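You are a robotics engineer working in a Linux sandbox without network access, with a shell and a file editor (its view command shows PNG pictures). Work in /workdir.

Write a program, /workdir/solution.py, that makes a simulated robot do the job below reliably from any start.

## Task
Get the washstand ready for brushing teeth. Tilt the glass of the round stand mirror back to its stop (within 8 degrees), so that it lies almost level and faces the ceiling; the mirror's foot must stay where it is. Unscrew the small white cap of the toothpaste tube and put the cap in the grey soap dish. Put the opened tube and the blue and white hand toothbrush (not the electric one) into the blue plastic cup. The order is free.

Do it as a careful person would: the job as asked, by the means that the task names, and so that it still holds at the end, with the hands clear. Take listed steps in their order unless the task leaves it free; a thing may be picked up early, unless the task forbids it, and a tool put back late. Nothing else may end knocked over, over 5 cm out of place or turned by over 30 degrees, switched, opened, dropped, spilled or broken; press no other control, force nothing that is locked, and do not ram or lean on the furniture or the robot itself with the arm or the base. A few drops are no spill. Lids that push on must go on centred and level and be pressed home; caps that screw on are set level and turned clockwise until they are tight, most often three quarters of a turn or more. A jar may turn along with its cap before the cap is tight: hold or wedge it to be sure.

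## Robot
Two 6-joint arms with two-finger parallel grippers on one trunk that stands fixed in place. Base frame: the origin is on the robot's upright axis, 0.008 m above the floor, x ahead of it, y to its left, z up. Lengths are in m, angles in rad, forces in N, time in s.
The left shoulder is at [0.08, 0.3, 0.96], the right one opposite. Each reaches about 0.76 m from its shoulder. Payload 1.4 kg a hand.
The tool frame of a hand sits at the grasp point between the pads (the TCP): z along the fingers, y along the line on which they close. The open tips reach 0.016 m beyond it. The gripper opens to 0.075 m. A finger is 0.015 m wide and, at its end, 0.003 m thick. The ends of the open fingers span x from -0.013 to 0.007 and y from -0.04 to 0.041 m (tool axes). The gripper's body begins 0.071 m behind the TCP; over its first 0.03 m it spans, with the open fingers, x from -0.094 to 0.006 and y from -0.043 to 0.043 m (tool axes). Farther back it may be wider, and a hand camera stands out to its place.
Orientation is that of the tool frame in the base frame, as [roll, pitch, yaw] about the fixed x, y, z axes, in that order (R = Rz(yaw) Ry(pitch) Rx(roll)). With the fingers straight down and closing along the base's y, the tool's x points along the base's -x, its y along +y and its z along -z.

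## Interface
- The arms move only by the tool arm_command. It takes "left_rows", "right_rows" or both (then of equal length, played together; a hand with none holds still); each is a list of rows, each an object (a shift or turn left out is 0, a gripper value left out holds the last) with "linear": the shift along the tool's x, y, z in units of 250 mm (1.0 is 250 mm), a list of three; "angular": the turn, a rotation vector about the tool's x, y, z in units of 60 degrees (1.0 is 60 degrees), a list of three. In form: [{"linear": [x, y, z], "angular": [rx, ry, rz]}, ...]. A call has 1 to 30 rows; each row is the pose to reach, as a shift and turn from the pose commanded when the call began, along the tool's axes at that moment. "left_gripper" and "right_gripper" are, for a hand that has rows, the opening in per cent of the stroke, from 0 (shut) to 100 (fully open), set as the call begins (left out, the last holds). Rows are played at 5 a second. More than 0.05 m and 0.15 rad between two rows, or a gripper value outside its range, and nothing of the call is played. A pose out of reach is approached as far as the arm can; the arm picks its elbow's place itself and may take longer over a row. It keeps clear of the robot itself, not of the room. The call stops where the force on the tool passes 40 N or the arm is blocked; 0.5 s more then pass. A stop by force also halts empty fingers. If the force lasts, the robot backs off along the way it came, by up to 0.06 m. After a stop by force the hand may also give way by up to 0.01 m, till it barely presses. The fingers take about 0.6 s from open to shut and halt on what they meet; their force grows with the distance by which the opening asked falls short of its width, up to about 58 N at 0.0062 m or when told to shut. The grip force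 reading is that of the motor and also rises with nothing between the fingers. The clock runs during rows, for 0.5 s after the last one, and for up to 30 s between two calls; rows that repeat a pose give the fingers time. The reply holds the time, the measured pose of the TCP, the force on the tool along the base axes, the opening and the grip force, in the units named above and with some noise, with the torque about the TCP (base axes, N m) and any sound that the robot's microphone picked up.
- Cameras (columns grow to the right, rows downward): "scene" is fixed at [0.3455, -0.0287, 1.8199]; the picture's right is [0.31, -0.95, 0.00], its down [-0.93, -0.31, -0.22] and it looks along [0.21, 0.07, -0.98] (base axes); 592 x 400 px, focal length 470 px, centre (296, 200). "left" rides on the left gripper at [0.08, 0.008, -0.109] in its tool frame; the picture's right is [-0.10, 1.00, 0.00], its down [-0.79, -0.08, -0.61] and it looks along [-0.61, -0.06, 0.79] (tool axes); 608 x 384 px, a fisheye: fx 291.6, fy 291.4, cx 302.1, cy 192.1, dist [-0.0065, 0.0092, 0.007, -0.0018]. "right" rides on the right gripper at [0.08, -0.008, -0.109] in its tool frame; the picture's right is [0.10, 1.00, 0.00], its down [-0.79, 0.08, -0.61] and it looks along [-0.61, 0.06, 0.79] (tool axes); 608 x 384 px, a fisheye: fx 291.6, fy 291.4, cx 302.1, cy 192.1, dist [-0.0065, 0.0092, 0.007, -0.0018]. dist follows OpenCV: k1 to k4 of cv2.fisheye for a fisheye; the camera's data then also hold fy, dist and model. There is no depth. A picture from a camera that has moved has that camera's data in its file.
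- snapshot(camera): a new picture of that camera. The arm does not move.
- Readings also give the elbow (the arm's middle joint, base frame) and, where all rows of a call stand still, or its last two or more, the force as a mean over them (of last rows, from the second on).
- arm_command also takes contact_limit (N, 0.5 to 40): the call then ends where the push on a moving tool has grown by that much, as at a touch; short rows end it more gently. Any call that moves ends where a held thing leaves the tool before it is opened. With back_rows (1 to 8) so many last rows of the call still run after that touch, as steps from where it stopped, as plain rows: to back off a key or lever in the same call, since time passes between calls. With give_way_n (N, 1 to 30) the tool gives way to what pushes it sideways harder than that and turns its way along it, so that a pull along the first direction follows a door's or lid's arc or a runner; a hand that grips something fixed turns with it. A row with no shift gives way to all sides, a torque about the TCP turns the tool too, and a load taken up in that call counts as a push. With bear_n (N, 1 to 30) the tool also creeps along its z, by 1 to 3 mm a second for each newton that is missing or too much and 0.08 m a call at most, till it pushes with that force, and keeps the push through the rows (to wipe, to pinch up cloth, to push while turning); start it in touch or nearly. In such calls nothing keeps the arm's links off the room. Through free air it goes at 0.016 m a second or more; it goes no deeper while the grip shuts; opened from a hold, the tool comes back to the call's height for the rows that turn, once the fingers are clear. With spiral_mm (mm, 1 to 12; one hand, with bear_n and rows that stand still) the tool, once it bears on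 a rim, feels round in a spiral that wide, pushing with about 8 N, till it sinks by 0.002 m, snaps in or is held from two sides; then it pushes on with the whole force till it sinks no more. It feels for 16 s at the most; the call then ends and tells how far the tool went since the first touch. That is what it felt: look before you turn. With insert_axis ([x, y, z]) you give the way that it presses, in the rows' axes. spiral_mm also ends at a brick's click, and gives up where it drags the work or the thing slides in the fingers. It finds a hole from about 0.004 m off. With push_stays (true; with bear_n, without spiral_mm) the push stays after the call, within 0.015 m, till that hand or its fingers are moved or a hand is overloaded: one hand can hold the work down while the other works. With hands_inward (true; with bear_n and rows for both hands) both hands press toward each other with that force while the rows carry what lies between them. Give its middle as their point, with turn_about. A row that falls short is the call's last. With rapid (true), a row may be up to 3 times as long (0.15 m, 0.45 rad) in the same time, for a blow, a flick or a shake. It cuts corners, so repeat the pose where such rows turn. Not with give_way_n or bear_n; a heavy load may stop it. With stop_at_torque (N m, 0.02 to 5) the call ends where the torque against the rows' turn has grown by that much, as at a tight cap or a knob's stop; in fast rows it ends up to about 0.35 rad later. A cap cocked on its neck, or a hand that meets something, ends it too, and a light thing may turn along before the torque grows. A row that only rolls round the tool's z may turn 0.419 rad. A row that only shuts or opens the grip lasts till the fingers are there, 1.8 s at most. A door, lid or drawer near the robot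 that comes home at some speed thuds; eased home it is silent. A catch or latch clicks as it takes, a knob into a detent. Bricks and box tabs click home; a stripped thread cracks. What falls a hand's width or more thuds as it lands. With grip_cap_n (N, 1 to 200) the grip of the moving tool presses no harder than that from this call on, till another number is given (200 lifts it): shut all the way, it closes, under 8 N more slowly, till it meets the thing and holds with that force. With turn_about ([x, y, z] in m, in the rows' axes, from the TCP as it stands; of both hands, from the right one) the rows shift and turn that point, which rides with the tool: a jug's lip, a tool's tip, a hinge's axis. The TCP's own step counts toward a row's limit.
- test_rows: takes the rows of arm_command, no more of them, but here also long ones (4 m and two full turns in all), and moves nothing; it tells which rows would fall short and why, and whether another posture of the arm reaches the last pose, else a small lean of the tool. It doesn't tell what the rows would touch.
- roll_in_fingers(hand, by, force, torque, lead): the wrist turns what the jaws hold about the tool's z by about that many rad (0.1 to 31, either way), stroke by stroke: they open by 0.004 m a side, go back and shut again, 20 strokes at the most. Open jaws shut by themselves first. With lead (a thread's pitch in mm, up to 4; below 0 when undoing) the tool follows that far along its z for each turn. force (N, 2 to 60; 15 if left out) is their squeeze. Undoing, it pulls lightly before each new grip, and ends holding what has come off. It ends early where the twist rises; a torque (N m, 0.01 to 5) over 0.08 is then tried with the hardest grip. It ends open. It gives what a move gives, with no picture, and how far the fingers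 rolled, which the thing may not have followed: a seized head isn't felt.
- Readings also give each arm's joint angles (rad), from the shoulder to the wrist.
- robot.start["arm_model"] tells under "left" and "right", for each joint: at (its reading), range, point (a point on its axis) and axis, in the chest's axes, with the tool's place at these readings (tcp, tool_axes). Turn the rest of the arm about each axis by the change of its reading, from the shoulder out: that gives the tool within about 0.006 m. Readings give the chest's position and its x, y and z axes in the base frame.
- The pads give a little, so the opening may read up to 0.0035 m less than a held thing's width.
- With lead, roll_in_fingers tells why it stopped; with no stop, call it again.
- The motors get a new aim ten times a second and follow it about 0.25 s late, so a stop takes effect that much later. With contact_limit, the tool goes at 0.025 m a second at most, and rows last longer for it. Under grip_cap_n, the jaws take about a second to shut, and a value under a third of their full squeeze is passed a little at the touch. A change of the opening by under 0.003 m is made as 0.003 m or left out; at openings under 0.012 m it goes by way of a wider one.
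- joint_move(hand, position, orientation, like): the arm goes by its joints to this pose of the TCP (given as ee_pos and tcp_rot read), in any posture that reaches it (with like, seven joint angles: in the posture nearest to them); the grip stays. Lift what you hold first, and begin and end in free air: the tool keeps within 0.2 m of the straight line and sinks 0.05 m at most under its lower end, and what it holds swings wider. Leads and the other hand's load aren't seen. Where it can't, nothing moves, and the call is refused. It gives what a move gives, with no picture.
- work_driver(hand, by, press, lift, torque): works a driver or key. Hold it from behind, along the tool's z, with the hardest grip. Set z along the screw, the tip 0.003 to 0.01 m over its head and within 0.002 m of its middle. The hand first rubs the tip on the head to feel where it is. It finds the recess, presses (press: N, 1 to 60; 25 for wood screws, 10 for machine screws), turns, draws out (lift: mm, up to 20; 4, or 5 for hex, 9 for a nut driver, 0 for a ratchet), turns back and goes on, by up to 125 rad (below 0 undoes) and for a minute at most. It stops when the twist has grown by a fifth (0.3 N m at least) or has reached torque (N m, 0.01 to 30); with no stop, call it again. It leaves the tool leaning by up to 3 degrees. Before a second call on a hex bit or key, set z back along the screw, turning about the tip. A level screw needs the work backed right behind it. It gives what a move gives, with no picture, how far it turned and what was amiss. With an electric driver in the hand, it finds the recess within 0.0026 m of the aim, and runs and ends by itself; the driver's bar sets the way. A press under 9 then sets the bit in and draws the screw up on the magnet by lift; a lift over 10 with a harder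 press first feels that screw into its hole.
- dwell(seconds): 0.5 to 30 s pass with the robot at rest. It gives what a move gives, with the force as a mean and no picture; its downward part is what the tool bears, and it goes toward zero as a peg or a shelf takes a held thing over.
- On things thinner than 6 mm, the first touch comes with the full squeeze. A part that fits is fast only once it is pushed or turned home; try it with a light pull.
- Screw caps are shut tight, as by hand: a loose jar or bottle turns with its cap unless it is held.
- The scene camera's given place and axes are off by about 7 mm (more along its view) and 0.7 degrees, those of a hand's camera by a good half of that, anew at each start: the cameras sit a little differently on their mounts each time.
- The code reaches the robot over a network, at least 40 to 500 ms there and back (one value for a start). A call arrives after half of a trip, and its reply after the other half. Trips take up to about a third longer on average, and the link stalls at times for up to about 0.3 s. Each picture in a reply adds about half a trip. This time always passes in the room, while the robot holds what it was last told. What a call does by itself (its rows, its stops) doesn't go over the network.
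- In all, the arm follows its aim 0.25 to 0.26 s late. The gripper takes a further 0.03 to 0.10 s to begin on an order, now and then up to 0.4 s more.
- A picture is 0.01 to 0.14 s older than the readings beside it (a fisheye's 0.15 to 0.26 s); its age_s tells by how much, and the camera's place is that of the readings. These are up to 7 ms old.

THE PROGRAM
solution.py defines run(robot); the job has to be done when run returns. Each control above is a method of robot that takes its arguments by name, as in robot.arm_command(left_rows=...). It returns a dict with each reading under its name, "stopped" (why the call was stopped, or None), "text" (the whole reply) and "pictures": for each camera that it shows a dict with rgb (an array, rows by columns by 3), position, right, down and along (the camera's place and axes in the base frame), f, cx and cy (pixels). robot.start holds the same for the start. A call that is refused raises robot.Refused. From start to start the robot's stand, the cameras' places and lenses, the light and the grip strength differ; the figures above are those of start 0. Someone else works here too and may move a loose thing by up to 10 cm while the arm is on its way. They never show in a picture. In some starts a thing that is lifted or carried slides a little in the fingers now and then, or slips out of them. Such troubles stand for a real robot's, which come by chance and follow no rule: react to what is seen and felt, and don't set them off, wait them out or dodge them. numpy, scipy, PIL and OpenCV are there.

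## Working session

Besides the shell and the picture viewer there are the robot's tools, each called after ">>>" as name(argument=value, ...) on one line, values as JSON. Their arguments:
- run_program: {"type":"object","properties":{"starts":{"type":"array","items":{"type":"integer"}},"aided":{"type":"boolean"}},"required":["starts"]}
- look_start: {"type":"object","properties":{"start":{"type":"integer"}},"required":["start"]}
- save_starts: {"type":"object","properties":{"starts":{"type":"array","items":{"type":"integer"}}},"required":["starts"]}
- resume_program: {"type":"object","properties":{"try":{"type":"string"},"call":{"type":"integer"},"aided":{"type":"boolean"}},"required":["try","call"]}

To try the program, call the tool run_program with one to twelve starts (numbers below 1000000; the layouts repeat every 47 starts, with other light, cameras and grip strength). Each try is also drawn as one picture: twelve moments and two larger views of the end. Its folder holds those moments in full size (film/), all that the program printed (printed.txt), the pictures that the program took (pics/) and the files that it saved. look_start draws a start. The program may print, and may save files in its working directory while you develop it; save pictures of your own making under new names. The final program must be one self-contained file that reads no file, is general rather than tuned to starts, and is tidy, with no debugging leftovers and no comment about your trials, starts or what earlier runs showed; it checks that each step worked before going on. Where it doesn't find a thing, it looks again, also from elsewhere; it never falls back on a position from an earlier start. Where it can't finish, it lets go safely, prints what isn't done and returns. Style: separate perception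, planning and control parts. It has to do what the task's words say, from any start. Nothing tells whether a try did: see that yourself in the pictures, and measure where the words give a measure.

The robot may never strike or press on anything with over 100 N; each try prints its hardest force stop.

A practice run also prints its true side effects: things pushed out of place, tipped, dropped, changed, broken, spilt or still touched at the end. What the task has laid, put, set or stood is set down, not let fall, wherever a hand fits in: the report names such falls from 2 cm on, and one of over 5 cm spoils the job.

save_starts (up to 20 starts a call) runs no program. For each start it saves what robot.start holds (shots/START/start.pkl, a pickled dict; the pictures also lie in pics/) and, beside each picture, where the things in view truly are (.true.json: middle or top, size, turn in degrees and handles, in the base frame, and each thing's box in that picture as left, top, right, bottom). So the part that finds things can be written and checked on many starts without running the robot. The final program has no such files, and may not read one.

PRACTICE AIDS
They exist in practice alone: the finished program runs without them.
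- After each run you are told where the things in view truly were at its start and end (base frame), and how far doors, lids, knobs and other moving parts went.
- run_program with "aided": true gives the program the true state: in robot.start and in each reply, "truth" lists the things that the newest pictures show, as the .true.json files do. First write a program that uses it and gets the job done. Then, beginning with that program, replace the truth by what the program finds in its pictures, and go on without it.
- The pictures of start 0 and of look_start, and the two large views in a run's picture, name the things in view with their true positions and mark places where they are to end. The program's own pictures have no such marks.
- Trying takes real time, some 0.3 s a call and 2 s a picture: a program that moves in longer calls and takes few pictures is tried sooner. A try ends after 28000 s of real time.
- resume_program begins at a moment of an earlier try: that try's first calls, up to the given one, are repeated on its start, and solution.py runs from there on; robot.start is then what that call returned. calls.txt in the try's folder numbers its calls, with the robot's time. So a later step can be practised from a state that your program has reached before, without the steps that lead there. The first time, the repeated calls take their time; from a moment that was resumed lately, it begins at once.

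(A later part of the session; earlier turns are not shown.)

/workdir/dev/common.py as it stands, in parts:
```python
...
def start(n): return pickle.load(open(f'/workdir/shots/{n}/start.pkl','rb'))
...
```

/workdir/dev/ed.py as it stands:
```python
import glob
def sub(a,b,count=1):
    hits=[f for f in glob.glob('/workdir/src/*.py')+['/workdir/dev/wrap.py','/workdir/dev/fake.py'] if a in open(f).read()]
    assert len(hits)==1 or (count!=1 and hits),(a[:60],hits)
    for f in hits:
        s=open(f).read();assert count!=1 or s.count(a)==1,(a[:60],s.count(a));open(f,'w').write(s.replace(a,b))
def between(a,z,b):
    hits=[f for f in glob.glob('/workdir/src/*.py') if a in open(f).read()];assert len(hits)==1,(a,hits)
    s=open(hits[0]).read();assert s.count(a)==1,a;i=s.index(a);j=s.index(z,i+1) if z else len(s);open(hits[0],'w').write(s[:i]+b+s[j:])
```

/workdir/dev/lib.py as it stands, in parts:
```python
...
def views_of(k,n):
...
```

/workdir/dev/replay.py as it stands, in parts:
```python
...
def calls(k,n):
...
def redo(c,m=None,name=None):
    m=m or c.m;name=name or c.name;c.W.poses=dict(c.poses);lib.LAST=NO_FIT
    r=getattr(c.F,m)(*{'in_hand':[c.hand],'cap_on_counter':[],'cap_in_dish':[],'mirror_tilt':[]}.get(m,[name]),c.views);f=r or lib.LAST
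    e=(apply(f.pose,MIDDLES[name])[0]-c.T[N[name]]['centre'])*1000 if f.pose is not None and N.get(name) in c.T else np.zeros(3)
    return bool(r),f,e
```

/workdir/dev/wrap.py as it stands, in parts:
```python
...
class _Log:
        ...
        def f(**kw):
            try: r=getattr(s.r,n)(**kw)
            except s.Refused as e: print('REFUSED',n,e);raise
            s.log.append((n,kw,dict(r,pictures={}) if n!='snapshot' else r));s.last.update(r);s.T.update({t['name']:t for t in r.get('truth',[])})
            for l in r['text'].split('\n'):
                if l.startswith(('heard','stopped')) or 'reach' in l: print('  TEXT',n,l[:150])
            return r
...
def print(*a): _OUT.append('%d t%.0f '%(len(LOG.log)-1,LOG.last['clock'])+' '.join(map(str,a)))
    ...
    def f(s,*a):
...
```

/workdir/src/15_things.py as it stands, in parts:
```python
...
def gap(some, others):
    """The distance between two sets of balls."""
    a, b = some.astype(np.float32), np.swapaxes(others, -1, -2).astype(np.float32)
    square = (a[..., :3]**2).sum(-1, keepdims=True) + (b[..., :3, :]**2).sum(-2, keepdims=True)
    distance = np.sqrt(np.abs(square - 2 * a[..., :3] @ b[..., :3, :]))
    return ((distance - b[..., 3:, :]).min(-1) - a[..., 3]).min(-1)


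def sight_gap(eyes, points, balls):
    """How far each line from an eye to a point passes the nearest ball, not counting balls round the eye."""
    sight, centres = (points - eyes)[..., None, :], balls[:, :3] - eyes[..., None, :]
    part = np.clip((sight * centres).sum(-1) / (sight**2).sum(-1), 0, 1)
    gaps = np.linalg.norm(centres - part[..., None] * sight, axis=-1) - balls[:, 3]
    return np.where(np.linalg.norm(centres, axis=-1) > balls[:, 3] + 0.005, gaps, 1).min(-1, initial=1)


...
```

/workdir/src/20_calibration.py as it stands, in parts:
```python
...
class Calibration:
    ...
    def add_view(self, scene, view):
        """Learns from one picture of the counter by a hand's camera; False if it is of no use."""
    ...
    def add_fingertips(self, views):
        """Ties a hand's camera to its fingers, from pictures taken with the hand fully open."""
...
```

>>> run_program(starts=[60,61,62,63,64,65,66,67,68,69,70,71])

```text
start 60: the program ran to its end; ended at 573 s after 280 calls; force stops 0; side effects: none; picture: runs/016_start60/film.png
truly, at the start (base frame, m): tilting mirror glass middle [0.652, 0.163, 0.901], turned to 0.0 degrees (shut 0.0, open 80.0); spare toothbrush middle [0.514, -0.152, 0.791], turned -97.0 degrees; plastic cup middle [0.631, -0.348, 0.833], turned 173.0 degrees; toothpaste tube middle [0.6, -0.099, 0.789], turned 161.0 degrees; toothpaste tube cap middle [0.574, -0.173, 0.793], turned 161.0 degrees; soap dish middle [0.658, -0.21, 0.795], turned 173.0 degrees; stand mirror middle [0.652, 0.163, 0.842], turned 173.0 degrees; friday lid middle [0.791, -0.336, 0.809], turned to -0.0 degrees (shut 0.0, open 115.0); saturday lid middle [0.787, -0.366, 0.809], turned to -0.0 degrees (shut 0.0, open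 115.0); right top drawer middle [0.642, -0.499, 0.635], slid to 0.0 (shut 0.0, open 0.38); thursday lid middle [0.794, -0.307, 0.809], turned to -0.0 degrees (shut 0.0, open 115.0); sunday lid middle [0.784, -0.396, 0.809], turned to -0.0 degrees (shut 0.0, open 115.0); wednesday lid middle [0.798, -0.277, 0.809], turned to -0.0 degrees (shut 0.0, open 115.0); weekly pill box middle [0.797, -0.307, 0.795], turned 173.0 degrees; tuesday lid middle [0.801, -0.247, 0.809], turned to -0.0 degrees (shut 0.0, open 115.0); nail brush middle [0.743, -0.512, 0.8], turned -167.0 degrees
truly, at the end (base frame, m): tilting mirror glass middle [0.652, 0.164, 0.901], turned to 80.0 degrees (shut 0.0, open 80.0); spare toothbrush middle [0.641, -0.328, 0.875], turned 24.0 degrees; plastic cup middle [0.631, -0.348, 0.833], turned 174.0 degrees; toothpaste tube middle [0.645, -0.35, 0.859], turned -102.0 degrees
truly, parts that move: tilting mirror glass turns from 0 (shut) to 80 (open) degrees: 0 at the start, 0 to 80 on the way, 80 at the end; friday lid turns from 0 (shut) to 115 (open) degrees: -0 at the start, -0 to -0 on the way, -0 at the end; saturday lid turns from 0 (shut) to 115 (open) degrees: -0 at the start, -0 to -0 on the way, -0 at the end; right top drawer slides from 0 (shut) to 380 (open) mm: 0 at the start, 0 to 0 on the way, 0 at the end; thursday lid turns from 0 (shut) to 115 (open) degrees: -0 at the start, -0 to -0 on the way, -0 at the end; sunday lid turns from 0 (shut) to 115 (open) degrees: -0 at the start, -0 to -0 on the way, -0 at the end; wednesday lid turns from 0 (shut) to 115 (open) degrees: -0 at the start, -0 to -0 on the way, -0 at the end; tuesday lid turns from 0 (shut) to 115 (open) degrees: -0 at the start, -0 to -0 on the way, -0 at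 the end
0 setbacks; 280 t573 The washstand is ready.

start 61: the program did not end by itself; ended at 356 s after 157 calls; force stops 0; side effects: toothpaste is still touched; picture: runs/016_start61/film.png
truly, at the start (base frame, m): tilting mirror glass middle [0.564, 0.255, 0.897], turned to 0.0 degrees (shut 0.0, open 80.0); spare toothbrush middle [0.496, -0.083, 0.787], turned -84.0 degrees; plastic cup middle [0.653, -0.248, 0.829], turned -174.0 degrees; toothpaste tube middle [0.569, -0.012, 0.785], turned 173.0 degrees; stand mirror middle [0.564, 0.255, 0.838], turned -174.0 degrees; toothpaste tube cap middle [0.56, -0.09, 0.79], turned 173.0 degrees; soap dish middle [0.649, -0.108, 0.791], turned -174.0 degrees; right top drawer middle [0.695, -0.394, 0.631], slid to 0.0 (shut 0.0, open 0.38); nail brush middle [0.796, -0.385, 0.796], turned -154.0 degrees; sunday lid middle [0.812, -0.263, 0.805], turned to -0.0 degrees (shut 0.0, open 115.0); saturday lid middle [0.809, -0.233, 0.805], turned to -0.0 degrees (shut 0.0, open 115.0); friday lid middle [0.806, -0.203, 0.805], turned to -0.0 degrees (shut 0.0, open 115.0); thursday lid middle [0.803, -0.174, 0.805], turned to -0.0 degrees (shut 0.0, open 115.0); electric toothbrush middle [0.834, 0.345, 0.794], turned -74.0 degrees; weekly pill box middle [0.806, -0.173, 0.791], turned -174.0 degrees; wednesday lid middle [0.8, -0.144, 0.805], turned to -0.0 degrees (shut 0.0, open 115.0)
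truly, at the end (base frame, m): tilting mirror glass middle [0.564, 0.255, 0.897], turned to 80.0 degrees (shut 0.0, open 80.0); spare toothbrush middle [0.496, -0.083, 0.787], turned -84.0 degrees; plastic cup middle [0.653, -0.248, 0.829], turned -174.0 degrees; toothpaste tube middle [0.528, 0.008, 0.881], turned 126.0 degrees; toothpaste tube cap middle [0.632, -0.108, 0.796], turned 116.0 degrees; soap dish middle [0.649, -0.108, 0.791], turned -174.0 degrees; sponge middle [0.765, 0.044, 0.795]; stand mirror middle [0.564, 0.255, 0.838], turned -174.0 degrees; monday lid middle [0.794, -0.084, 0.805], turned to -0.0 degrees (shut 0.0, open 115.0); tuesday lid middle [0.797, -0.114, 0.805], turned to -0.0 degrees (shut 0.0, open 115.0); wednesday lid middle [0.8, -0.144, 0.805], turned to -0.0 degrees (shut 0.0, open 115.0); thursday lid middle [0.803, -0.174, 0.805], turned to -0.0 degrees (shut 0.0, open 115.0); weekly pill box middle [0.806, -0.173, 0.791], turned -174.0 degrees; friday lid middle [0.806, -0.203, 0.805], turned to -0.0 degrees (shut 0.0, open 115.0); lid middle [0.9, -0.004, 0.827], turned -84.0 degrees; clay mask jar middle [0.9, -0.004, 0.804], turned -84.0 degrees
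truly, parts that move: tilting mirror glass turns from 0 (shut) to 80 (open) degrees: 0 at the start, 0 to 80 on the way, 80 at the end; right top drawer slides from 0 (shut) to 380 (open) mm: 0 at the start, 0 to 0 on the way, 0 at the end; sunday lid turns from 0 (shut) to 115 (open) degrees: -0 at the start, -0 to -0 on the way, -0 at the end; saturday lid turns from 0 (shut) to 115 (open) degrees: -0 at the start, -0 to -0 on the way, -0 at the end; friday lid turns from 0 (shut) to 115 (open) degrees: -0 at the start, -0 to -0 on the way, -0 at the end; thursday lid turns from 0 (shut) to 115 (open) degrees: -0 at the start, -0 to -0 on the way, -0 at the end; wednesday lid turns from 0 (shut) to 115 (open) degrees: -0 at the start, -0 to -0 on the way, -0 at the end; monday lid turns from 0 (shut) to 115 (open) degrees: -0 at the start, -0 to -0 on the way, -0 at the end

start 62: the program did not end by itself; ended at 290 s after 146 calls; force stops 0; side effects: toothpaste is still touched; toothpaste/cap is still touched; picture: runs/016_start62/film.png
truly, at the start (base frame, m): tilting mirror glass middle [0.6, 0.359, 0.904], turned to 0.0 degrees (shut 0.0, open 80.0); spare toothbrush middle [0.538, 0.02, 0.795], turned -84.0 degrees; plastic cup middle [0.697, -0.143, 0.836], turned -174.0 degrees; toothpaste tube middle [0.61, 0.092, 0.792], turned 174.0 degrees; toothpaste tube cap middle [0.601, 0.014, 0.797], turned 174.0 degrees; stand mirror middle [0.6, 0.359, 0.846], turned -174.0 degrees; right top drawer middle [0.742, -0.288, 0.638], slid to 0.0 (shut 0.0, open 0.38); soap dish middle [0.691, -0.003, 0.798], turned -174.0 degrees
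truly, at the end (base frame, m): tilting mirror glass middle [0.6, 0.359, 0.904], turned to 80.0 degrees (shut 0.0, open 80.0); spare toothbrush middle [0.538, 0.02, 0.795], turned -84.0 degrees; plastic cup middle [0.697, -0.143, 0.836], turned -174.0 degrees; toothpaste tube middle [0.614, 0.023, 0.875], turned 139.0 degrees; toothpaste tube cap middle [0.561, -0.069, 0.904], turned 146.0 degrees; soap dish middle [0.691, -0.003, 0.798], turned -174.0 degrees; monday lid middle [0.836, 0.024, 0.812], turned to -0.0 degrees (shut 0.0, open 115.0); sponge middle [0.805, 0.151, 0.803]; tuesday lid middle [0.84, -0.006, 0.812], turned to -0.0 degrees (shut 0.0, open 115.0); wednesday lid middle [0.843, -0.036, 0.812], turned to -0.0 degrees (shut 0.0, open 115.0); thursday lid middle [0.846, -0.066, 0.812], turned to -0.0 degrees (shut 0.0, open 115.0); weekly pill box middle [0.849, -0.065, 0.798], turned -174.0 degrees; friday lid middle [0.85, -0.096, 0.812], turned to -0.0 degrees (shut 0.0, open 115.0); saturday lid middle [0.853, -0.125, 0.812], turned to -0.0 degrees (shut 0.0, open 115.0); sunday lid middle [0.856, -0.155, 0.812], turned to -0.0 degrees (shut 0.0, open 115.0); lid middle [0.941, 0.106, 0.835], turned -84.0 degrees
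truly, parts that move: tilting mirror glass turns from 0 (shut) to 80 (open) degrees: 0 at the start, 0 to 80 on the way, 80 at the end; right top drawer slides from 0 (shut) to 380 (open) mm: 0 at the start, 0 to 0 on the way, 0 at the end; monday lid turns from 0 (shut) to 115 (open) degrees: -0 at the start, -0 to -0 on the way, -0 at the end; tuesday lid turns from 0 (shut) to 115 (open) degrees: -0 at the start, -0 to -0 on the way, -0 at the end; wednesday lid turns from 0 (shut) to 115 (open) degrees: -0 at the start, -0 to -0 on the way, -0 at the end; thursday lid turns from 0 (shut) to 115 (open) degrees: -0 at the start, -0 to -0 on the way, -0 at the end; friday lid turns from 0 (shut) to 115 (open) degrees: -0 at the start, -0 to -0 on the way, -0 at the end; saturday lid turns from 0 (shut) to 115 (open) degrees: -0 at the start, -0 to -0 on the way, -0 at the end

start 63: the program did not end by itself; ended at 334 s after 169 calls; force stops 0; side effects: toothpaste is still touched; picture: runs/016_start63/film.png
truly, at the start (base frame, m): tilting mirror glass middle [0.595, 0.211, 0.889], turned to 0.0 degrees (shut 0.0, open 80.0); spare toothbrush middle [0.476, -0.112, 0.78], turned -93.0 degrees; plastic cup middle [0.605, -0.3, 0.821], turned 177.0 degrees; toothpaste tube middle [0.559, -0.054, 0.777], turned 164.0 degrees; stand mirror middle [0.595, 0.211, 0.831], turned 177.0 degrees; toothpaste tube cap middle [0.538, -0.129, 0.782], turned 164.0 degrees; soap dish middle [0.623, -0.161, 0.783], turned 177.0 degrees; right top drawer middle [0.624, -0.451, 0.624], slid to 0.0 (shut 0.0, open 0.38); saturday lid middle [0.762, -0.309, 0.797], turned to -0.0 degrees (shut 0.0, open 115.0); sunday lid middle [0.76, -0.339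, 0.797], turned to -0.0 degrees (shut 0.0, open 115.0); nail brush middle [0.726, -0.457, 0.788], turned -163.0 degrees; friday lid middle [0.763, -0.279, 0.797], turned to -0.0 degrees (shut 0.0, open 115.0); thursday lid middle [0.765, -0.249, 0.797], turned to -0.0 degrees (shut 0.0, open 115.0); weekly pill box middle [0.768, -0.25, 0.783], turned 177.0 degrees; wednesday lid middle [0.767, -0.219, 0.797], turned to -0.0 degrees (shut 0.0, open 115.0); tuesday lid middle [0.769, -0.19, 0.797], turned to -0.0 degrees (shut 0.0, open 115.0)
truly, at the end (base frame, m): tilting mirror glass middle [0.595, 0.211, 0.889], turned to 80.0 degrees (shut 0.0, open 80.0); spare toothbrush middle [0.476, -0.112, 0.78], turned -93.0 degrees; plastic cup middle [0.605, -0.3, 0.821], turned 177.0 degrees; toothpaste tube middle [0.551, -0.15, 0.913], turned 165.0 degrees; toothpaste tube cap middle [0.605, -0.157, 0.788], turned 11.0 degrees; soap dish middle [0.623, -0.161, 0.783], turned 177.0 degrees; wednesday lid middle [0.767, -0.219, 0.797], turned to -0.0 degrees (shut 0.0, open 115.0); tuesday lid middle [0.769, -0.19, 0.797], turned to -0.0 degrees (shut 0.0, open 115.0); thursday lid middle [0.765, -0.249, 0.797], turned to -0.0 degrees (shut 0.0, open 115.0); monday lid middle [0.77, -0.16, 0.797], turned to -0.0 degrees (shut 0.0, open 115.0); friday lid middle [0.763, -0.279, 0.797], turned to -0.0 degrees (shut 0.0, open 115.0); weekly pill box middle [0.768, -0.25, 0.783], turned 177.0 degrees; saturday lid middle [0.762, -0.309, 0.797], turned to -0.0 degrees (shut 0.0, open 115.0); sunday lid middle [0.76, -0.339, 0.797], turned to -0.0 degrees (shut 0.0, open 115.0); sponge middle [0.761, -0.029, 0.788]; nail brush middle [0.726, -0.457, 0.788], turned -163.0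 degrees
truly, parts that move: tilting mirror glass turns from 0 (shut) to 80 (open) degrees: 0 at the start, 0 to 80 on the way, 80 at the end; right top drawer slides from 0 (shut) to 380 (open) mm: 0 at the start, 0 to 0 on the way, 0 at the end; saturday lid turns from 0 (shut) to 115 (open) degrees: -0 at the start, -0 to -0 on the way, -0 at the end; sunday lid turns from 0 (shut) to 115 (open) degrees: -0 at the start, -0 to -0 on the way, -0 at the end; friday lid turns from 0 (shut) to 115 (open) degrees: -0 at the start, -0 to -0 on the way, -0 at the end; thursday lid turns from 0 (shut) to 115 (open) degrees: -0 at the start, -0 to -0 on the way, -0 at the end; wednesday lid turns from 0 (shut) to 115 (open) degrees: -0 at the start, -0 to -0 on the way, -0 at the end; tuesday lid turns from 0 (shut) to 115 (open) degrees: -0 at the start, -0 to -0 on the way, -0 at the end

start 64: the program ran to its end; ended at 610 s after 273 calls; force stops 0; side effects: none; picture: runs/016_start64/film.png
truly, at the start (base frame, m): tilting mirror glass middle [0.612, 0.145, 0.9], turned to 0.0 degrees (shut 0.0, open 80.0); spare toothbrush middle [0.482, -0.174, 0.79], turned -95.0 degrees; plastic cup middle [0.605, -0.366, 0.832], turned 175.0 degrees; toothpaste tube middle [0.567, -0.118, 0.787], turned 162.0 degrees; toothpaste tube cap middle [0.543, -0.193, 0.792], turned 162.0 degrees; soap dish middle [0.628, -0.228, 0.794], turned 175.0 degrees; stand mirror middle [0.612, 0.145, 0.841], turned 175.0 degrees; thursday lid middle [0.766, -0.321, 0.807], turned to -0.0 degrees (shut 0.0, open 115.0); friday lid middle [0.764, -0.351, 0.807], turned to -0.0 degrees (shut 0.0, open 115.0); wednesday lid middle [0.769, -0.291, 0.807],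 turned to -0.0 degrees (shut 0.0, open 115.0); saturday lid middle [0.761, -0.381, 0.807], turned to -0.0 degrees (shut 0.0, open 115.0); tuesday lid middle [0.772, -0.261, 0.807], turned to -0.0 degrees (shut 0.0, open 115.0); weekly pill box middle [0.769, -0.321, 0.794], turned 175.0 degrees; sunday lid middle [0.758, -0.411, 0.807], turned to -0.0 degrees (shut 0.0, open 115.0); monday lid middle [0.775, -0.231, 0.807], turned to -0.0 degrees (shut 0.0, open 115.0); right top drawer middle [0.619, -0.517, 0.634], slid to 0.0 (shut 0.0, open 0.38)
truly, at the end (base frame, m): tilting mirror glass middle [0.612, 0.145, 0.9], turned to 80.0 degrees (shut 0.0, open 80.0); spare toothbrush middle [0.614, -0.347, 0.873], turned 28.0 degrees; plastic cup middle [0.604, -0.366, 0.832], turned 175.0 degrees; toothpaste tube middle [0.618, -0.37, 0.858], turned -105.0 degrees; toothpaste tube cap middle [0.622, -0.222, 0.799], turned 67.0 degrees
truly, parts that move: tilting mirror glass turns from 0 (shut) to 80 (open) degrees: 0 at the start, 0 to 80 on the way, 80 at the end; thursday lid turns from 0 (shut) to 115 (open) degrees: -0 at the start, -0 to -0 on the way, -0 at the end; friday lid turns from 0 (shut) to 115 (open) degrees: -0 at the start, -0 to -0 on the way, -0 at the end; wednesday lid turns from 0 (shut) to 115 (open) degrees: -0 at the start, -0 to -0 on the way, -0 at the end; saturday lid turns from 0 (shut) to 115 (open) degrees: -0 at the start, -0 to -0 on the way, -0 at the end; tuesday lid turns from 0 (shut) to 115 (open) degrees: -0 at the start, -0 to -0 on the way, -0 at the end; sunday lid turns from 0 (shut) to 115 (open) degrees: -0 at the start, -0 to -0 on the way, -0 at the end; monday lid turns from 0 (shut) to 115 (open) degrees: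 -0 at the start, -0 to -0 on the way, -0 at the end
0 setbacks; 273 t610 The washstand is ready.

start 65: the program ran to its end; ended at 553 s after 273 calls; force stops 0; side effects: none; picture: runs/016_start65/film.png
truly, at the start (base frame, m): tilting mirror glass middle [0.663, 0.266, 0.903], turned to 0.0 degrees (shut 0.0, open 80.0); spare toothbrush middle [0.55, -0.06, 0.794], turned -92.0 degrees; plastic cup middle [0.683, -0.245, 0.835], turned 178.0 degrees; toothpaste tube middle [0.632, 0.0, 0.791], turned 165.0 degrees; stand mirror middle [0.663, 0.266, 0.845], turned 178.0 degrees; toothpaste tube cap middle [0.612, -0.075, 0.796], turned 165.0 degrees; soap dish middle [0.699, -0.106, 0.797], turned 178.0 degrees; right top drawer middle [0.705, -0.395, 0.638], slid to 0.0 (shut 0.0, open 0.38); nail brush middle [0.807, -0.4, 0.802], turned -162.0 degrees; sunday lid middle [0.839, -0.281, 0.811], turned to -0.0 degrees (shut 0.0, open 115.0)
truly, at the end (base frame, m): tilting mirror glass middle [0.663, 0.266, 0.903], turned to 80.0 degrees (shut 0.0, open 80.0); spare toothbrush middle [0.667, -0.23, 0.877], turned 173.0 degrees; plastic cup middle [0.683, -0.245, 0.835], turned 178.0 degrees; toothpaste tube middle [0.67, -0.252, 0.862], turned -58.0 degrees
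truly, parts that move: tilting mirror glass turns from 0 (shut) to 80 (open) degrees: 0 at the start, 0 to 80 on the way, 80 at the end; right top drawer slides from 0 (shut) to 380 (open) mm: 0 at the start, 0 to 0 on the way, 0 at the end; sunday lid turns from 0 (shut) to 115 (open) degrees: -0 at the start, -0 to -0 on the way, -0 at the end; monday lid turns from 0 (shut) to 115 (open) degrees: -0 at the start, -0 to -0 on the way, -0 at the end; saturday lid turns from 0 (shut) to 115 (open) degrees: -0 at the start, -0 to -0 on the way, -0 at the end; friday lid turns from 0 (shut) to 115 (open) degrees: -0 at the start, -0 to -0 on the way, -0 at the end; tuesday lid turns from 0 (shut) to 115 (open) degrees: -0 at the start, -0 to -0 on the way, -0 at the end; thursday lid turns from 0 (shut) to 115 (open) degrees: -0 at the start, -0 to -0 on the way, -0 at the end
0 setbacks; 273 t553 The washstand is ready.

start 66: the program ran to its end; ended at 564 s after 279 calls; force stops 0; side effects: none; picture: runs/016_start66/film.png
truly, at the start (base frame, m): tilting mirror glass middle [0.618, 0.226, 0.898], turned to 0.0 degrees (shut 0.0, open 80.0); spare toothbrush middle [0.519, -0.104, 0.788], turned -90.0 degrees; plastic cup middle [0.659, -0.284, 0.83], turned -180.0 degrees; toothpaste tube middle [0.598, -0.041, 0.786], turned 168.0 degrees; stand mirror middle [0.618, 0.226, 0.839], turned -180.0 degrees; toothpaste tube cap middle [0.582, -0.117, 0.791], turned 168.0 degrees; soap dish middle [0.669, -0.144, 0.792], turned -180.0 degrees; right top drawer middle [0.687, -0.433, 0.632], slid to 0.0 (shut 0.0, open 0.38); nail brush middle [0.789, -0.434, 0.797], turned -160.0 degrees; sunday lid middle [0.816, -0.314, 0.806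], turned to -0.0 degrees (shut 0.0, open 115.0); saturday lid middle [0.816, -0.284, 0.806], turned to -0.0 degrees (shut 0.0, open 115.0); friday lid middle [0.816, -0.254, 0.806], turned to -0.0 degrees (shut 0.0, open 115.0); thursday lid middle [0.816, -0.224, 0.806], turned to -0.0 degrees (shut 0.0, open 115.0); weekly pill box middle [0.819, -0.224, 0.792], turned -180.0 degrees; wednesday lid middle [0.816, -0.194, 0.806], turned to -0.0 degrees (shut 0.0, open 115.0); tuesday lid middle [0.816, -0.164, 0.806], turned to -0.0 degrees (shut 0.0, open 115.0)
truly, at the end (base frame, m): tilting mirror glass middle [0.619, 0.226, 0.898], turned to 80.0 degrees (shut 0.0, open 80.0); spare toothbrush middle [0.633, -0.286, 0.866], turned -176.0 degrees; plastic cup middle [0.658, -0.284, 0.83], turned -180.0 degrees; toothpaste tube middle [0.64, -0.27, 0.862], turned 52.0 degrees
truly, parts that move: tilting mirror glass turns from 0 (shut) to 80 (open) degrees: 0 at the start, 0 to 80 on the way, 80 at the end; right top drawer slides from 0 (shut) to 380 (open) mm: 0 at the start, 0 to 0 on the way, 0 at the end; sunday lid turns from 0 (shut) to 115 (open) degrees: -0 at the start, -0 to -0 on the way, -0 at the end; saturday lid turns from 0 (shut) to 115 (open) degrees: -0 at the start, -0 to -0 on the way, -0 at the end; friday lid turns from 0 (shut) to 115 (open) degrees: -0 at the start, -0 to -0 on the way, -0 at the end; thursday lid turns from 0 (shut) to 115 (open) degrees: -0 at the start, -0 to -0 on the way, -0 at the end; wednesday lid turns from 0 (shut) to 115 (open) degrees: -0 at the start, -0 to -0 on the way, -0 at the end; tuesday lid turns from 0 (shut) to 115 (open) degrees: -0 at the start, -0 to -0 on the way, -0 at the end
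0 setbacks; 279 t564 The washstand is ready.

start 67: the program ran to its end; ended at 550 s after 278 calls; force stops 0; side effects: none; picture: runs/016_start67/film.png
truly, at the start (base frame, m): tilting mirror glass middle [0.598, 0.179, 0.889], turned to 0.0 degrees (shut 0.0, open 80.0); spare toothbrush middle [0.474, -0.143, 0.78], turned -94.0 degrees; plastic cup middle [0.6, -0.333, 0.821], turned 176.0 degrees; toothpaste tube middle [0.558, -0.086, 0.777], turned 163.0 degrees; toothpaste tube cap middle [0.535, -0.16, 0.782], turned 163.0 degrees; stand mirror middle [0.598, 0.179, 0.831], turned 176.0 degrees; soap dish middle [0.62, -0.194, 0.783], turned 176.0 degrees; saturday lid middle [0.756, -0.345, 0.797], turned to -0.0 degrees (shut 0.0, open 115.0); friday lid middle [0.758, -0.315, 0.797], turned to -0.0 degrees (shut 0.0, open 115.0); sunday lid middle [0.754, -0.375, 0.797], turned to -0.0 degrees (shut 0.0, open 115.0); thursday lid middle [0.761, -0.285, 0.797], turned to -0.0 degrees (shut 0.0, open 115.0); wednesday lid middle [0.763, -0.255, 0.797], turned to -0.0 degrees (shut 0.0, open 115.0); weekly pill box middle [0.764, -0.285, 0.783], turned 176.0 degrees; nail brush middle [0.718, -0.492, 0.788], turned -164.0 degrees; right top drawer middle [0.616, -0.484, 0.624], slid to 0.0 (shut 0.0, open 0.38); tuesday lid middle [0.765, -0.225, 0.797], turned to -0.0 degrees (shut 0.0, open 115.0)
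truly, at the end (base frame, m): tilting mirror glass middle [0.598, 0.179, 0.889], turned to 80.0 degrees (shut 0.0, open 80.0); spare toothbrush middle [0.594, -0.357, 0.87], turned -99.0 degrees; plastic cup middle [0.6, -0.333, 0.821], turned 176.0 degrees; toothpaste tube middle [0.618, -0.318, 0.854], turned -46.0 degrees
truly, parts that move: tilting mirror glass turns from 0 (shut) to 80 (open) degrees: 0 at the start, 0 to 80 on the way, 80 at the end; saturday lid turns from 0 (shut) to 115 (open) degrees: -0 at the start, -0 to -0 on the way, -0 at the end; friday lid turns from 0 (shut) to 115 (open) degrees: -0 at the start, -0 to -0 on the way, -0 at the end; sunday lid turns from 0 (shut) to 115 (open) degrees: -0 at the start, -0 to -0 on the way, -0 at the end; thursday lid turns from 0 (shut) to 115 (open) degrees: -0 at the start, -0 to -0 on the way, -0 at the end; wednesday lid turns from 0 (shut) to 115 (open) degrees: -0 at the start, -0 to -0 on the way, -0 at the end; right top drawer slides from 0 (shut) to 380 (open) mm: 0 at the start, 0 to 0 on the way, 0 at the end; tuesday lid turns from 0 (shut) to 115 (open) degrees: -0 at the start, -0 to -0 on the way, -0 at the end
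1 setbacks; 278 t550 The washstand is ready.

start 68: the program ran to its end; ended at 521 s after 281 calls; force stops 0; side effects: none; picture: runs/016_start68/film.png
truly, at the start (base frame, m): tilting mirror glass middle [0.571, 0.252, 0.897], turned to 0.0 degrees (shut 0.0, open 80.0); spare toothbrush middle [0.45, -0.071, 0.788], turned -94.0 degrees; plastic cup middle [0.578, -0.26, 0.829], turned 176.0 degrees; toothpaste tube middle [0.533, -0.013, 0.785], turned 164.0 degrees; stand mirror middle [0.571, 0.252, 0.839], turned 176.0 degrees; toothpaste tube cap middle [0.511, -0.088, 0.79], turned 164.0 degrees; soap dish middle [0.597, -0.121, 0.791], turned 176.0 degrees; nail brush middle [0.698, -0.418, 0.796], turned -164.0 degrees; right top drawer middle [0.596, -0.411, 0.631], slid to 0.0 (shut 0.0, open 0.38); sunday lid middle [0.732, -0.3, 0.805], turned to -0.0 degrees (shut 0.0, open 115.0); saturday lid middle [0.734, -0.27, 0.805], turned to -0.0 degrees (shut 0.0, open 115.0); friday lid middle [0.736, -0.24, 0.805], turned to -0.0 degrees (shut 0.0, open 115.0); thursday lid middle [0.738, -0.21, 0.805], turned to -0.0 degrees (shut 0.0, open 115.0); weekly pill box middle [0.741, -0.21, 0.791], turned 176.0 degrees; wednesday lid middle [0.74, -0.18, 0.805], turned to -0.0 degrees (shut 0.0, open 115.0); tuesday lid middle [0.742, -0.15, 0.805], turned to -0.0 degrees (shut 0.0, open 115.0)
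truly, at the end (base frame, m): tilting mirror glass middle [0.571, 0.252, 0.897], turned to 80.0 degrees (shut 0.0, open 80.0); spare toothbrush middle [0.562, -0.274, 0.869], turned -115.0 degrees; plastic cup middle [0.578, -0.26, 0.829], turned 176.0 degrees; toothpaste tube middle [0.6, -0.266, 0.862], turned -107.0 degrees; stand mirror middle [0.571, 0.252, 0.839], turned 177.0 degrees
truly, parts that move: tilting mirror glass turns from 0 (shut) to 80 (open) degrees: 0 at the start, 0 to 80 on the way, 80 at the end; right top drawer slides from 0 (shut) to 380 (open) mm: 0 at the start, 0 to 0 on the way, 0 at the end; sunday lid turns from 0 (shut) to 115 (open) degrees: -0 at the start, -0 to -0 on the way, -0 at the end; saturday lid turns from 0 (shut) to 115 (open) degrees: -0 at the start, -0 to -0 on the way, -0 at the end; friday lid turns from 0 (shut) to 115 (open) degrees: -0 at the start, -0 to -0 on the way, -0 at the end; thursday lid turns from 0 (shut) to 115 (open) degrees: -0 at the start, -0 to -0 on the way, -0 at the end; wednesday lid turns from 0 (shut) to 115 (open) degrees: -0 at the start, -0 to -0 on the way, -0 at the end; tuesday lid turns from 0 (shut) to 115 (open) degrees: -0 at the start, -0 to -0 on the way, -0 at the end
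0 setbacks; 281 t521 The washstand is ready.

start 69: the program ran to its end; ended at 554 s after 281 calls; force stops 0; side effects: none; picture: runs/016_start69/film.png
truly, at the start (base frame, m): tilting mirror glass middle [0.536, 0.328, 0.89], turned to 0.0 degrees (shut 0.0, open 80.0); spare toothbrush middle [0.472, -0.011, 0.781], turned -84.0 degrees; plastic cup middle [0.631, -0.175, 0.822], turned -174.0 degrees; toothpaste tube middle [0.545, 0.061, 0.778], turned 174.0 degrees; toothpaste tube cap middle [0.536, -0.017, 0.783], turned 174.0 degrees; soap dish middle [0.626, -0.034, 0.784], turned -174.0 degrees; right top drawer middle [0.675, -0.32, 0.625], slid to 0.0 (shut 0.0, open 0.38); nail brush middle [0.777, -0.31, 0.789], turned -154.0 degrees; stand mirror middle [0.536, 0.328, 0.832], turned -174.0 degrees; left top drawer middle [0.563, 0.713, 0.625], slid to 0.0 (shut 0.0, open 0.38); sunday lid middle [0.79, -0.188, 0.798], turned to -0.0 degrees (shut 0.0, open 115.0); saturday lid middle [0.787, -0.158, 0.798], turned to -0.0 degrees (shut 0.0, open 115.0); friday lid middle [0.784, -0.128, 0.798], turned to -0.0 degrees (shut 0.0, open 115.0); thursday lid middle [0.781, -0.098, 0.798], turned to -0.0 degrees (shut 0.0, open 115.0); weekly pill box middle [0.784, -0.098, 0.784], turned -174.0 degrees
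truly, at the end (base frame, m): tilting mirror glass middle [0.537, 0.328, 0.89], turned to 80.0 degrees (shut 0.0, open 80.0); spare toothbrush middle [0.653, -0.186, 0.862], turned -2.0 degrees; plastic cup middle [0.63, -0.175, 0.822], turned -174.0 degrees; toothpaste tube middle [0.641, -0.165, 0.849], turned -45.0 degrees; stand mirror middle [0.537, 0.328, 0.832], turned -173.0 degrees
truly, parts that move: tilting mirror glass turns from 0 (shut) to 80 (open) degrees: 0 at the start, 0 to 80 on the way, 80 at the end; right top drawer slides from 0 (shut) to 380 (open) mm: 0 at the start, 0 to 0 on the way, 0 at the end; left top drawer slides from 0 (shut) to 380 (open) mm: 0 at the start, 0 to 0 on the way, 0 at the end; sunday lid turns from 0 (shut) to 115 (open) degrees: -0 at the start, -0 to -0 on the way, -0 at the end; saturday lid turns from 0 (shut) to 115 (open) degrees: -0 at the start, -0 to -0 on the way, -0 at the end; friday lid turns from 0 (shut) to 115 (open) degrees: -0 at the start, -0 to -0 on the way, -0 at the end; thursday lid turns from 0 (shut) to 115 (open) degrees: -0 at the start, -0 to -0 on the way, -0 at the end; monday lid turns from 0 (shut) to 115 (open) degrees: -0 at the start, -0 to -0 on the way, -0 at the end
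1 setbacks; 281 t554 The washstand is ready.

start 70: the program ran to its end; ended at 619 s after 284 calls; force stops 0; side effects: none; picture: runs/016_start70/film.png
truly, at the start (base frame, m): tilting mirror glass middle [0.589, 0.277, 0.896], turned to 0.0 degrees (shut 0.0, open 80.0); spare toothbrush middle [0.528, -0.063, 0.786], turned -83.0 degrees; plastic cup middle [0.688, -0.225, 0.828], turned -173.0 degrees; toothpaste tube middle [0.6, 0.009, 0.783], turned 174.0 degrees; stand mirror middle [0.589, 0.277, 0.837], turned -173.0 degrees; toothpaste tube cap middle [0.592, -0.068, 0.788], turned 174.0 degrees; soap dish middle [0.682, -0.085, 0.79], turned -173.0 degrees; right top drawer middle [0.733, -0.37, 0.63], slid to 0.0 (shut 0.0, open 0.38); nail brush middle [0.835, -0.359, 0.795], turned -153.0 degrees
truly, at the end (base frame, m): tilting mirror glass middle [0.59, 0.276, 0.896], turned to 80.0 degrees (shut 0.0, open 80.0); spare toothbrush middle [0.713, -0.222, 0.864], turned 16.0 degrees; plastic cup middle [0.688, -0.225, 0.828], turned -173.0 degrees; toothpaste tube middle [0.704, -0.208, 0.86], turned -44.0 degrees; stand mirror middle [0.59, 0.276, 0.837], turned -172.0 degrees
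truly, parts that move: tilting mirror glass turns from 0 (shut) to 80 (open) degrees: 0 at the start, 0 to 80 on the way, 80 at the end; right top drawer slides from 0 (shut) to 380 (open) mm: 0 at the start, 0 to 0 on the way, 0 at the end; monday lid turns from 0 (shut) to 115 (open) degrees: -0 at the start, -0 to -0 on the way, -0 at the end; tuesday lid turns from 0 (shut) to 115 (open) degrees: -0 at the start, -0 to -0 on the way, -0 at the end; wednesday lid turns from 0 (shut) to 115 (open) degrees: -0 at the start, -0 to -0 on the way, -0 at the end; sunday lid turns from 0 (shut) to 115 (open) degrees: -0 at the start, -0 to -0 on the way, -0 at the end; saturday lid turns from 0 (shut) to 115 (open) degrees: -0 at the start, -0 to -0 on the way, -0 at the end; friday lid turns from 0 (shut) to 115 (open) degrees: -0 at the start, -0 to -0 on the way, -0 at the end
1 setbacks; 284 t619 The washstand is ready.

start 71: the program ran to its end; ended at 576 s after 261 calls; force stops 0; side effects: none; picture: runs/016_start71/film.png
truly, at the start (base frame, m): tilting mirror glass middle [0.605, 0.315, 0.89], turned to 0.0 degrees (shut 0.0, open 80.0); spare toothbrush middle [0.527, -0.021, 0.781], turned -86.0 degrees; plastic cup middle [0.678, -0.191, 0.822], turned -176.0 degrees; toothpaste tube middle [0.602, 0.048, 0.778], turned 171.0 degrees; stand mirror middle [0.605, 0.315, 0.832], turned -176.0 degrees; toothpaste tube cap middle [0.59, -0.03, 0.783], turned 171.0 degrees; soap dish middle [0.679, -0.051, 0.784], turned -176.0 degrees; right top drawer middle [0.716, -0.338, 0.624], slid to 0.0 (shut 0.0, open 0.38); nail brush middle [0.818, -0.332, 0.789], turned -156.0 degrees
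truly, at the end (base frame, m): tilting mirror glass middle [0.605, 0.315, 0.89], turned to 80.0 degrees (shut 0.0, open 80.0); spare toothbrush middle [0.7, -0.203, 0.861], turned -5.0 degrees; plastic cup middle [0.678, -0.192, 0.822], turned -176.0 degrees; toothpaste tube middle [0.689, -0.182, 0.849], turned -47.0 degrees; stand mirror middle [0.605, 0.315, 0.832], turned -176.0 degrees
truly, parts that move: tilting mirror glass turns from 0 (shut) to 80 (open) degrees: 0 at the start, 0 to 80 on the way, 80 at the end; right top drawer slides from 0 (shut) to 380 (open) mm: 0 at the start, 0 to 0 on the way, 0 at the end; monday lid turns from 0 (shut) to 115 (open) degrees: -0 at the start, -0 to -0 on the way, -0 at the end; tuesday lid turns from 0 (shut) to 115 (open) degrees: -0 at the start, -0 to -0 on the way, -0 at the end; wednesday lid turns from 0 (shut) to 115 (open) degrees: -0 at the start, -0 to -0 on the way, -0 at the end; thursday lid turns from 0 (shut) to 115 (open) degrees: -0 at the start, -0 to -0 on the way, -0 at the end; sunday lid turns from 0 (shut) to 115 (open) degrees: -0 at the start, -0 to -0 on the way, -0 at the end; saturday lid turns from 0 (shut) to 115 (open) degrees: -0 at the start, -0 to -0 on the way, -0 at the end
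0 setbacks; 261 t576 The washstand is ready.
```

```bash
cd /workdir; for n in 60 61 62 63 64; do echo == $n; ls -la --time-style=full-iso runs/016_start$n | awk 'NR>3{print $5,$7,$9}' | cut -c1-60 | tr '\n' ';'; echo; tail -c 400 runs/016_start$n/printed.txt; tail -2 runs/016_start$n/calls.txt | cut -c1-200; done; free -m; dmesg 2>/dev/null | tail -12 | cut -c1-220; cat /sys/fs/cgroup/memory.events /sys/fs/cgroup/memory.max 2>/dev/null; ps aux --sort=-rss | head -5 | cut -c1-200
```

```text
== 60
6234 00:00:00.000000000 calls.txt;4096 03:28:57.777419653 film;1524447 00:00:00.000000000 film.png;26515 03:28:45.409383801 finds.pkl;69549122 03:28:45.405419131 log.pkl;5114 03:28:45.365246930 out.txt;12288 03:28:31.752670303 pics;45 03:28:45.365246930 printed.txt;114510 03:13:10.140346915 solution.py;
0 setbacks; 280 t573 The washstand is ready.
279 562.6 s snapshot
280 572.6 s arm_command
== 61
3431 00:00:00.000000000 calls.txt;4096 03:24:08.933407470 film;1629950 00:00:00.000000000 film.png;4096 03:23:27.160715652 pics;0 03:13:10.471339302 printed.txt;114510 03:13:10.187261729 solution.py;
156 348.6 s snapshot
157 355.5 s arm_command
== 62
3181 00:00:00.000000000 calls.txt;4096 03:22:44.493403909 film;1662403 00:00:00.000000000 film.png;4096 03:21:49.572480912 pics;0 03:13:43.104538893 printed.txt;114510 03:13:42.822483171 solution.py;
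145 288.1 s arm_command
146 289.9 s arm_command
== 63
3684 00:00:00.000000000 calls.txt;4096 03:24:33.765408518 film;1587854 00:00:00.000000000 film.png;4096 03:23:59.834255562 pics;0 03:13:41.946280985 printed.txt;114510 03:13:41.664175343 solution.py;
168 326.4 s snapshot
169 334.1 s arm_command
== 64
6067 00:00:00.000000000 calls.txt;4096 03:29:44.773421635 film;1436890 00:00:00.000000000 film.png;26508 03:29:26.702610367 finds.pkl;69534941 03:29:26.701420873 log.pkl;5116 03:29:26.682628592 out.txt;12288 03:29:16.519090183 pics;45 03:29:26.682628592 printed.txt;114510 03:13:41.458214576 solution.py;
0 setbacks; 273 t610 The washstand is ready.
272 600.0 s snapshot
273 610.0 s arm_command
               total        used        free      shared  buff/cache   available
Mem:            3984         354        3058          13         802        3630
Swap:              0           0           0
USER       PID %CPU %MEM    VSZ   RSS TTY      STAT START   TIME COMMAND
root         1  0.4  0.3  66168 13852 ?        S<Ll Jan03   1:35 /process_api --firecracker-init --addr 0.0.0.0:2024 --max-ws-buffer-size 32768 --block-local-connections --log-vsock-port 5002 --contro
agent     7385  0.0  0.1   7112  4228 ?        R    03:30   0:00 ps aux --sort=-rss
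agent      450  0.0  0.0   6176  3404 ?        Ss   Jan03   0:00 bash /dev/fd/3
```

```bash
cd /workdir/dev; python3 - <<'E'
import sys;sys.path.insert(0,'/workdir/dev')
from ed import *
between('def gap(some, others):','def sight_gap(','''def gap(some, others):
    """The distance between two sets of balls."""
    x, y, z, radii = np.moveaxis(some, -1, 0).astype(np.float32, order="C")
    nearest = np.inf
    for ball in np.moveaxis(others, (-2, -1), (0, 1)).astype(np.float32)[..., None]:
        nearest = np.minimum(nearest, np.sqrt((x - ball[0])**2 + (y - ball[1])**2 + (z - ball[2])**2) - ball[3])
    return (nearest - radii).min(-1)


''')
E
OMP_NUM_THREADS=1 python3 mem.py; cat > mem2.py <<'E'
import resource,tracemalloc,time
from replay import *
P={}
def meas(m,f):
    tracemalloc.reset_peak();b=tracemalloc.get_traced_memory()[0];t=time.time();f();c,p=tracemalloc.get_traced_memory();P.setdefault(m,[]).append(((p-b)>>20,(c-b)>>20,round(time.time()-t)))
tracemalloc.start()
for c in calls(16,60):
    meas(c.m+c.name,lambda:redo(c))
V=views_of(16,60);I=sorted(V);cal=V[I[0]].cal
for i in I[1:17]: meas('add_view',lambda:cal.add_view(V[I[0]],V[i]))
meas('tips',lambda:cal.add_fingertips([V[i] for i in I[1:17:2]]))
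print({k:(len(v),max(v),sum(t[2] for t in v)) for k,v in P.items()})
E
OMP_NUM_THREADS=1 python3 mem2.py; for n in 67 69 70; do grep -B3 Setback ../runs/016_start$n/out.txt | cut -c1-140; done
```

```text
base 85
The washstand is ready.
{'mirror_stroke': (1, (3, 0), 0), 'route': (34, (75, 1), 34), 'lookout': (6, (8, 0), 0), 'pick': (2, (43, 0), 0), 'meeting': (4, (56, 1), 2), 'aside': (2, (25, 0), 0), 'lay_in_dish': (1, (19, 0), 0), 'cup_tilts': (2, (0, 0), 0), 'stand_in_cup': (2, (150, 1), 2)} 144 261
{'on_countertube': (2, (184, 57, 2), 3), 'on_counterbrush': (2, (127, 0, 2), 3), 'on_countercup': (10, (99, 0, 1), 1), 'on_countermirror': (2, (99, 0, 2), 3), 'on_counterdish': (5, (127, 0, 2), 6), 'mirror_tiltglass': (1, (17, 10, 0), 0), 'in_handtube': (11, (17, 10, 1), 3), 'cap_in_dishcap': (3, (34, 0, 1), 3), 'in_cuptube': (2, (2, 0, 2), 4), 'in_handbrush': (5, (17, 10, 4), 4), 'in_cupbrush': (1, (0, -1, 0), 0), 'add_view': (16, (200, 0, 1), 16), 'tips': (1, (21, 0, 1), 1)}
191 t367   on_counter dish ok 0.63/0.63 [ 0.622 -0.194  0.784] off [ 2. -2.  2.]
191 t367   cap_in_dish cap ok 0.68/0.68 [ 0.605 -0.186  0.789] off [-0. -1.  1.]
197 t382   on_counter brush ok 0.49/0.45 [ 0.509 -0.193  0.777] off [-1. -0. -0.]
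197 t382 Setback: the brush was not seen at its place
198 t381   on_counter dish ok 0.60/0.60 [ 0.627 -0.032  0.785] off [ 1. -1.  1.]
198 t381   cap_in_dish cap ok 0.73/0.73 [ 0.608 -0.032  0.79 ] off [ 0.  0. -0.]
204 t397   on_counter brush NO 0.24/0.34 [ 0.467 -0.012  0.778] off [ 0. -1.  1.]
204 t397 Setback: the brush was not seen at its place
205 t427   on_counter dish ok 0.57/0.57 [ 0.682 -0.085  0.791] off [ 1. -2. -0.]
205 t427   cap_in_dish cap ok 0.70/0.70 [ 0.658 -0.084  0.796] off [ 1. -1.  1.]
211 t444   on_counter brush ok 0.64/0.58 [ 0.493 -0.121  0.784] off [ 1. -1.  0.]
211 t444 Setback: the brush was not seen at its place
```

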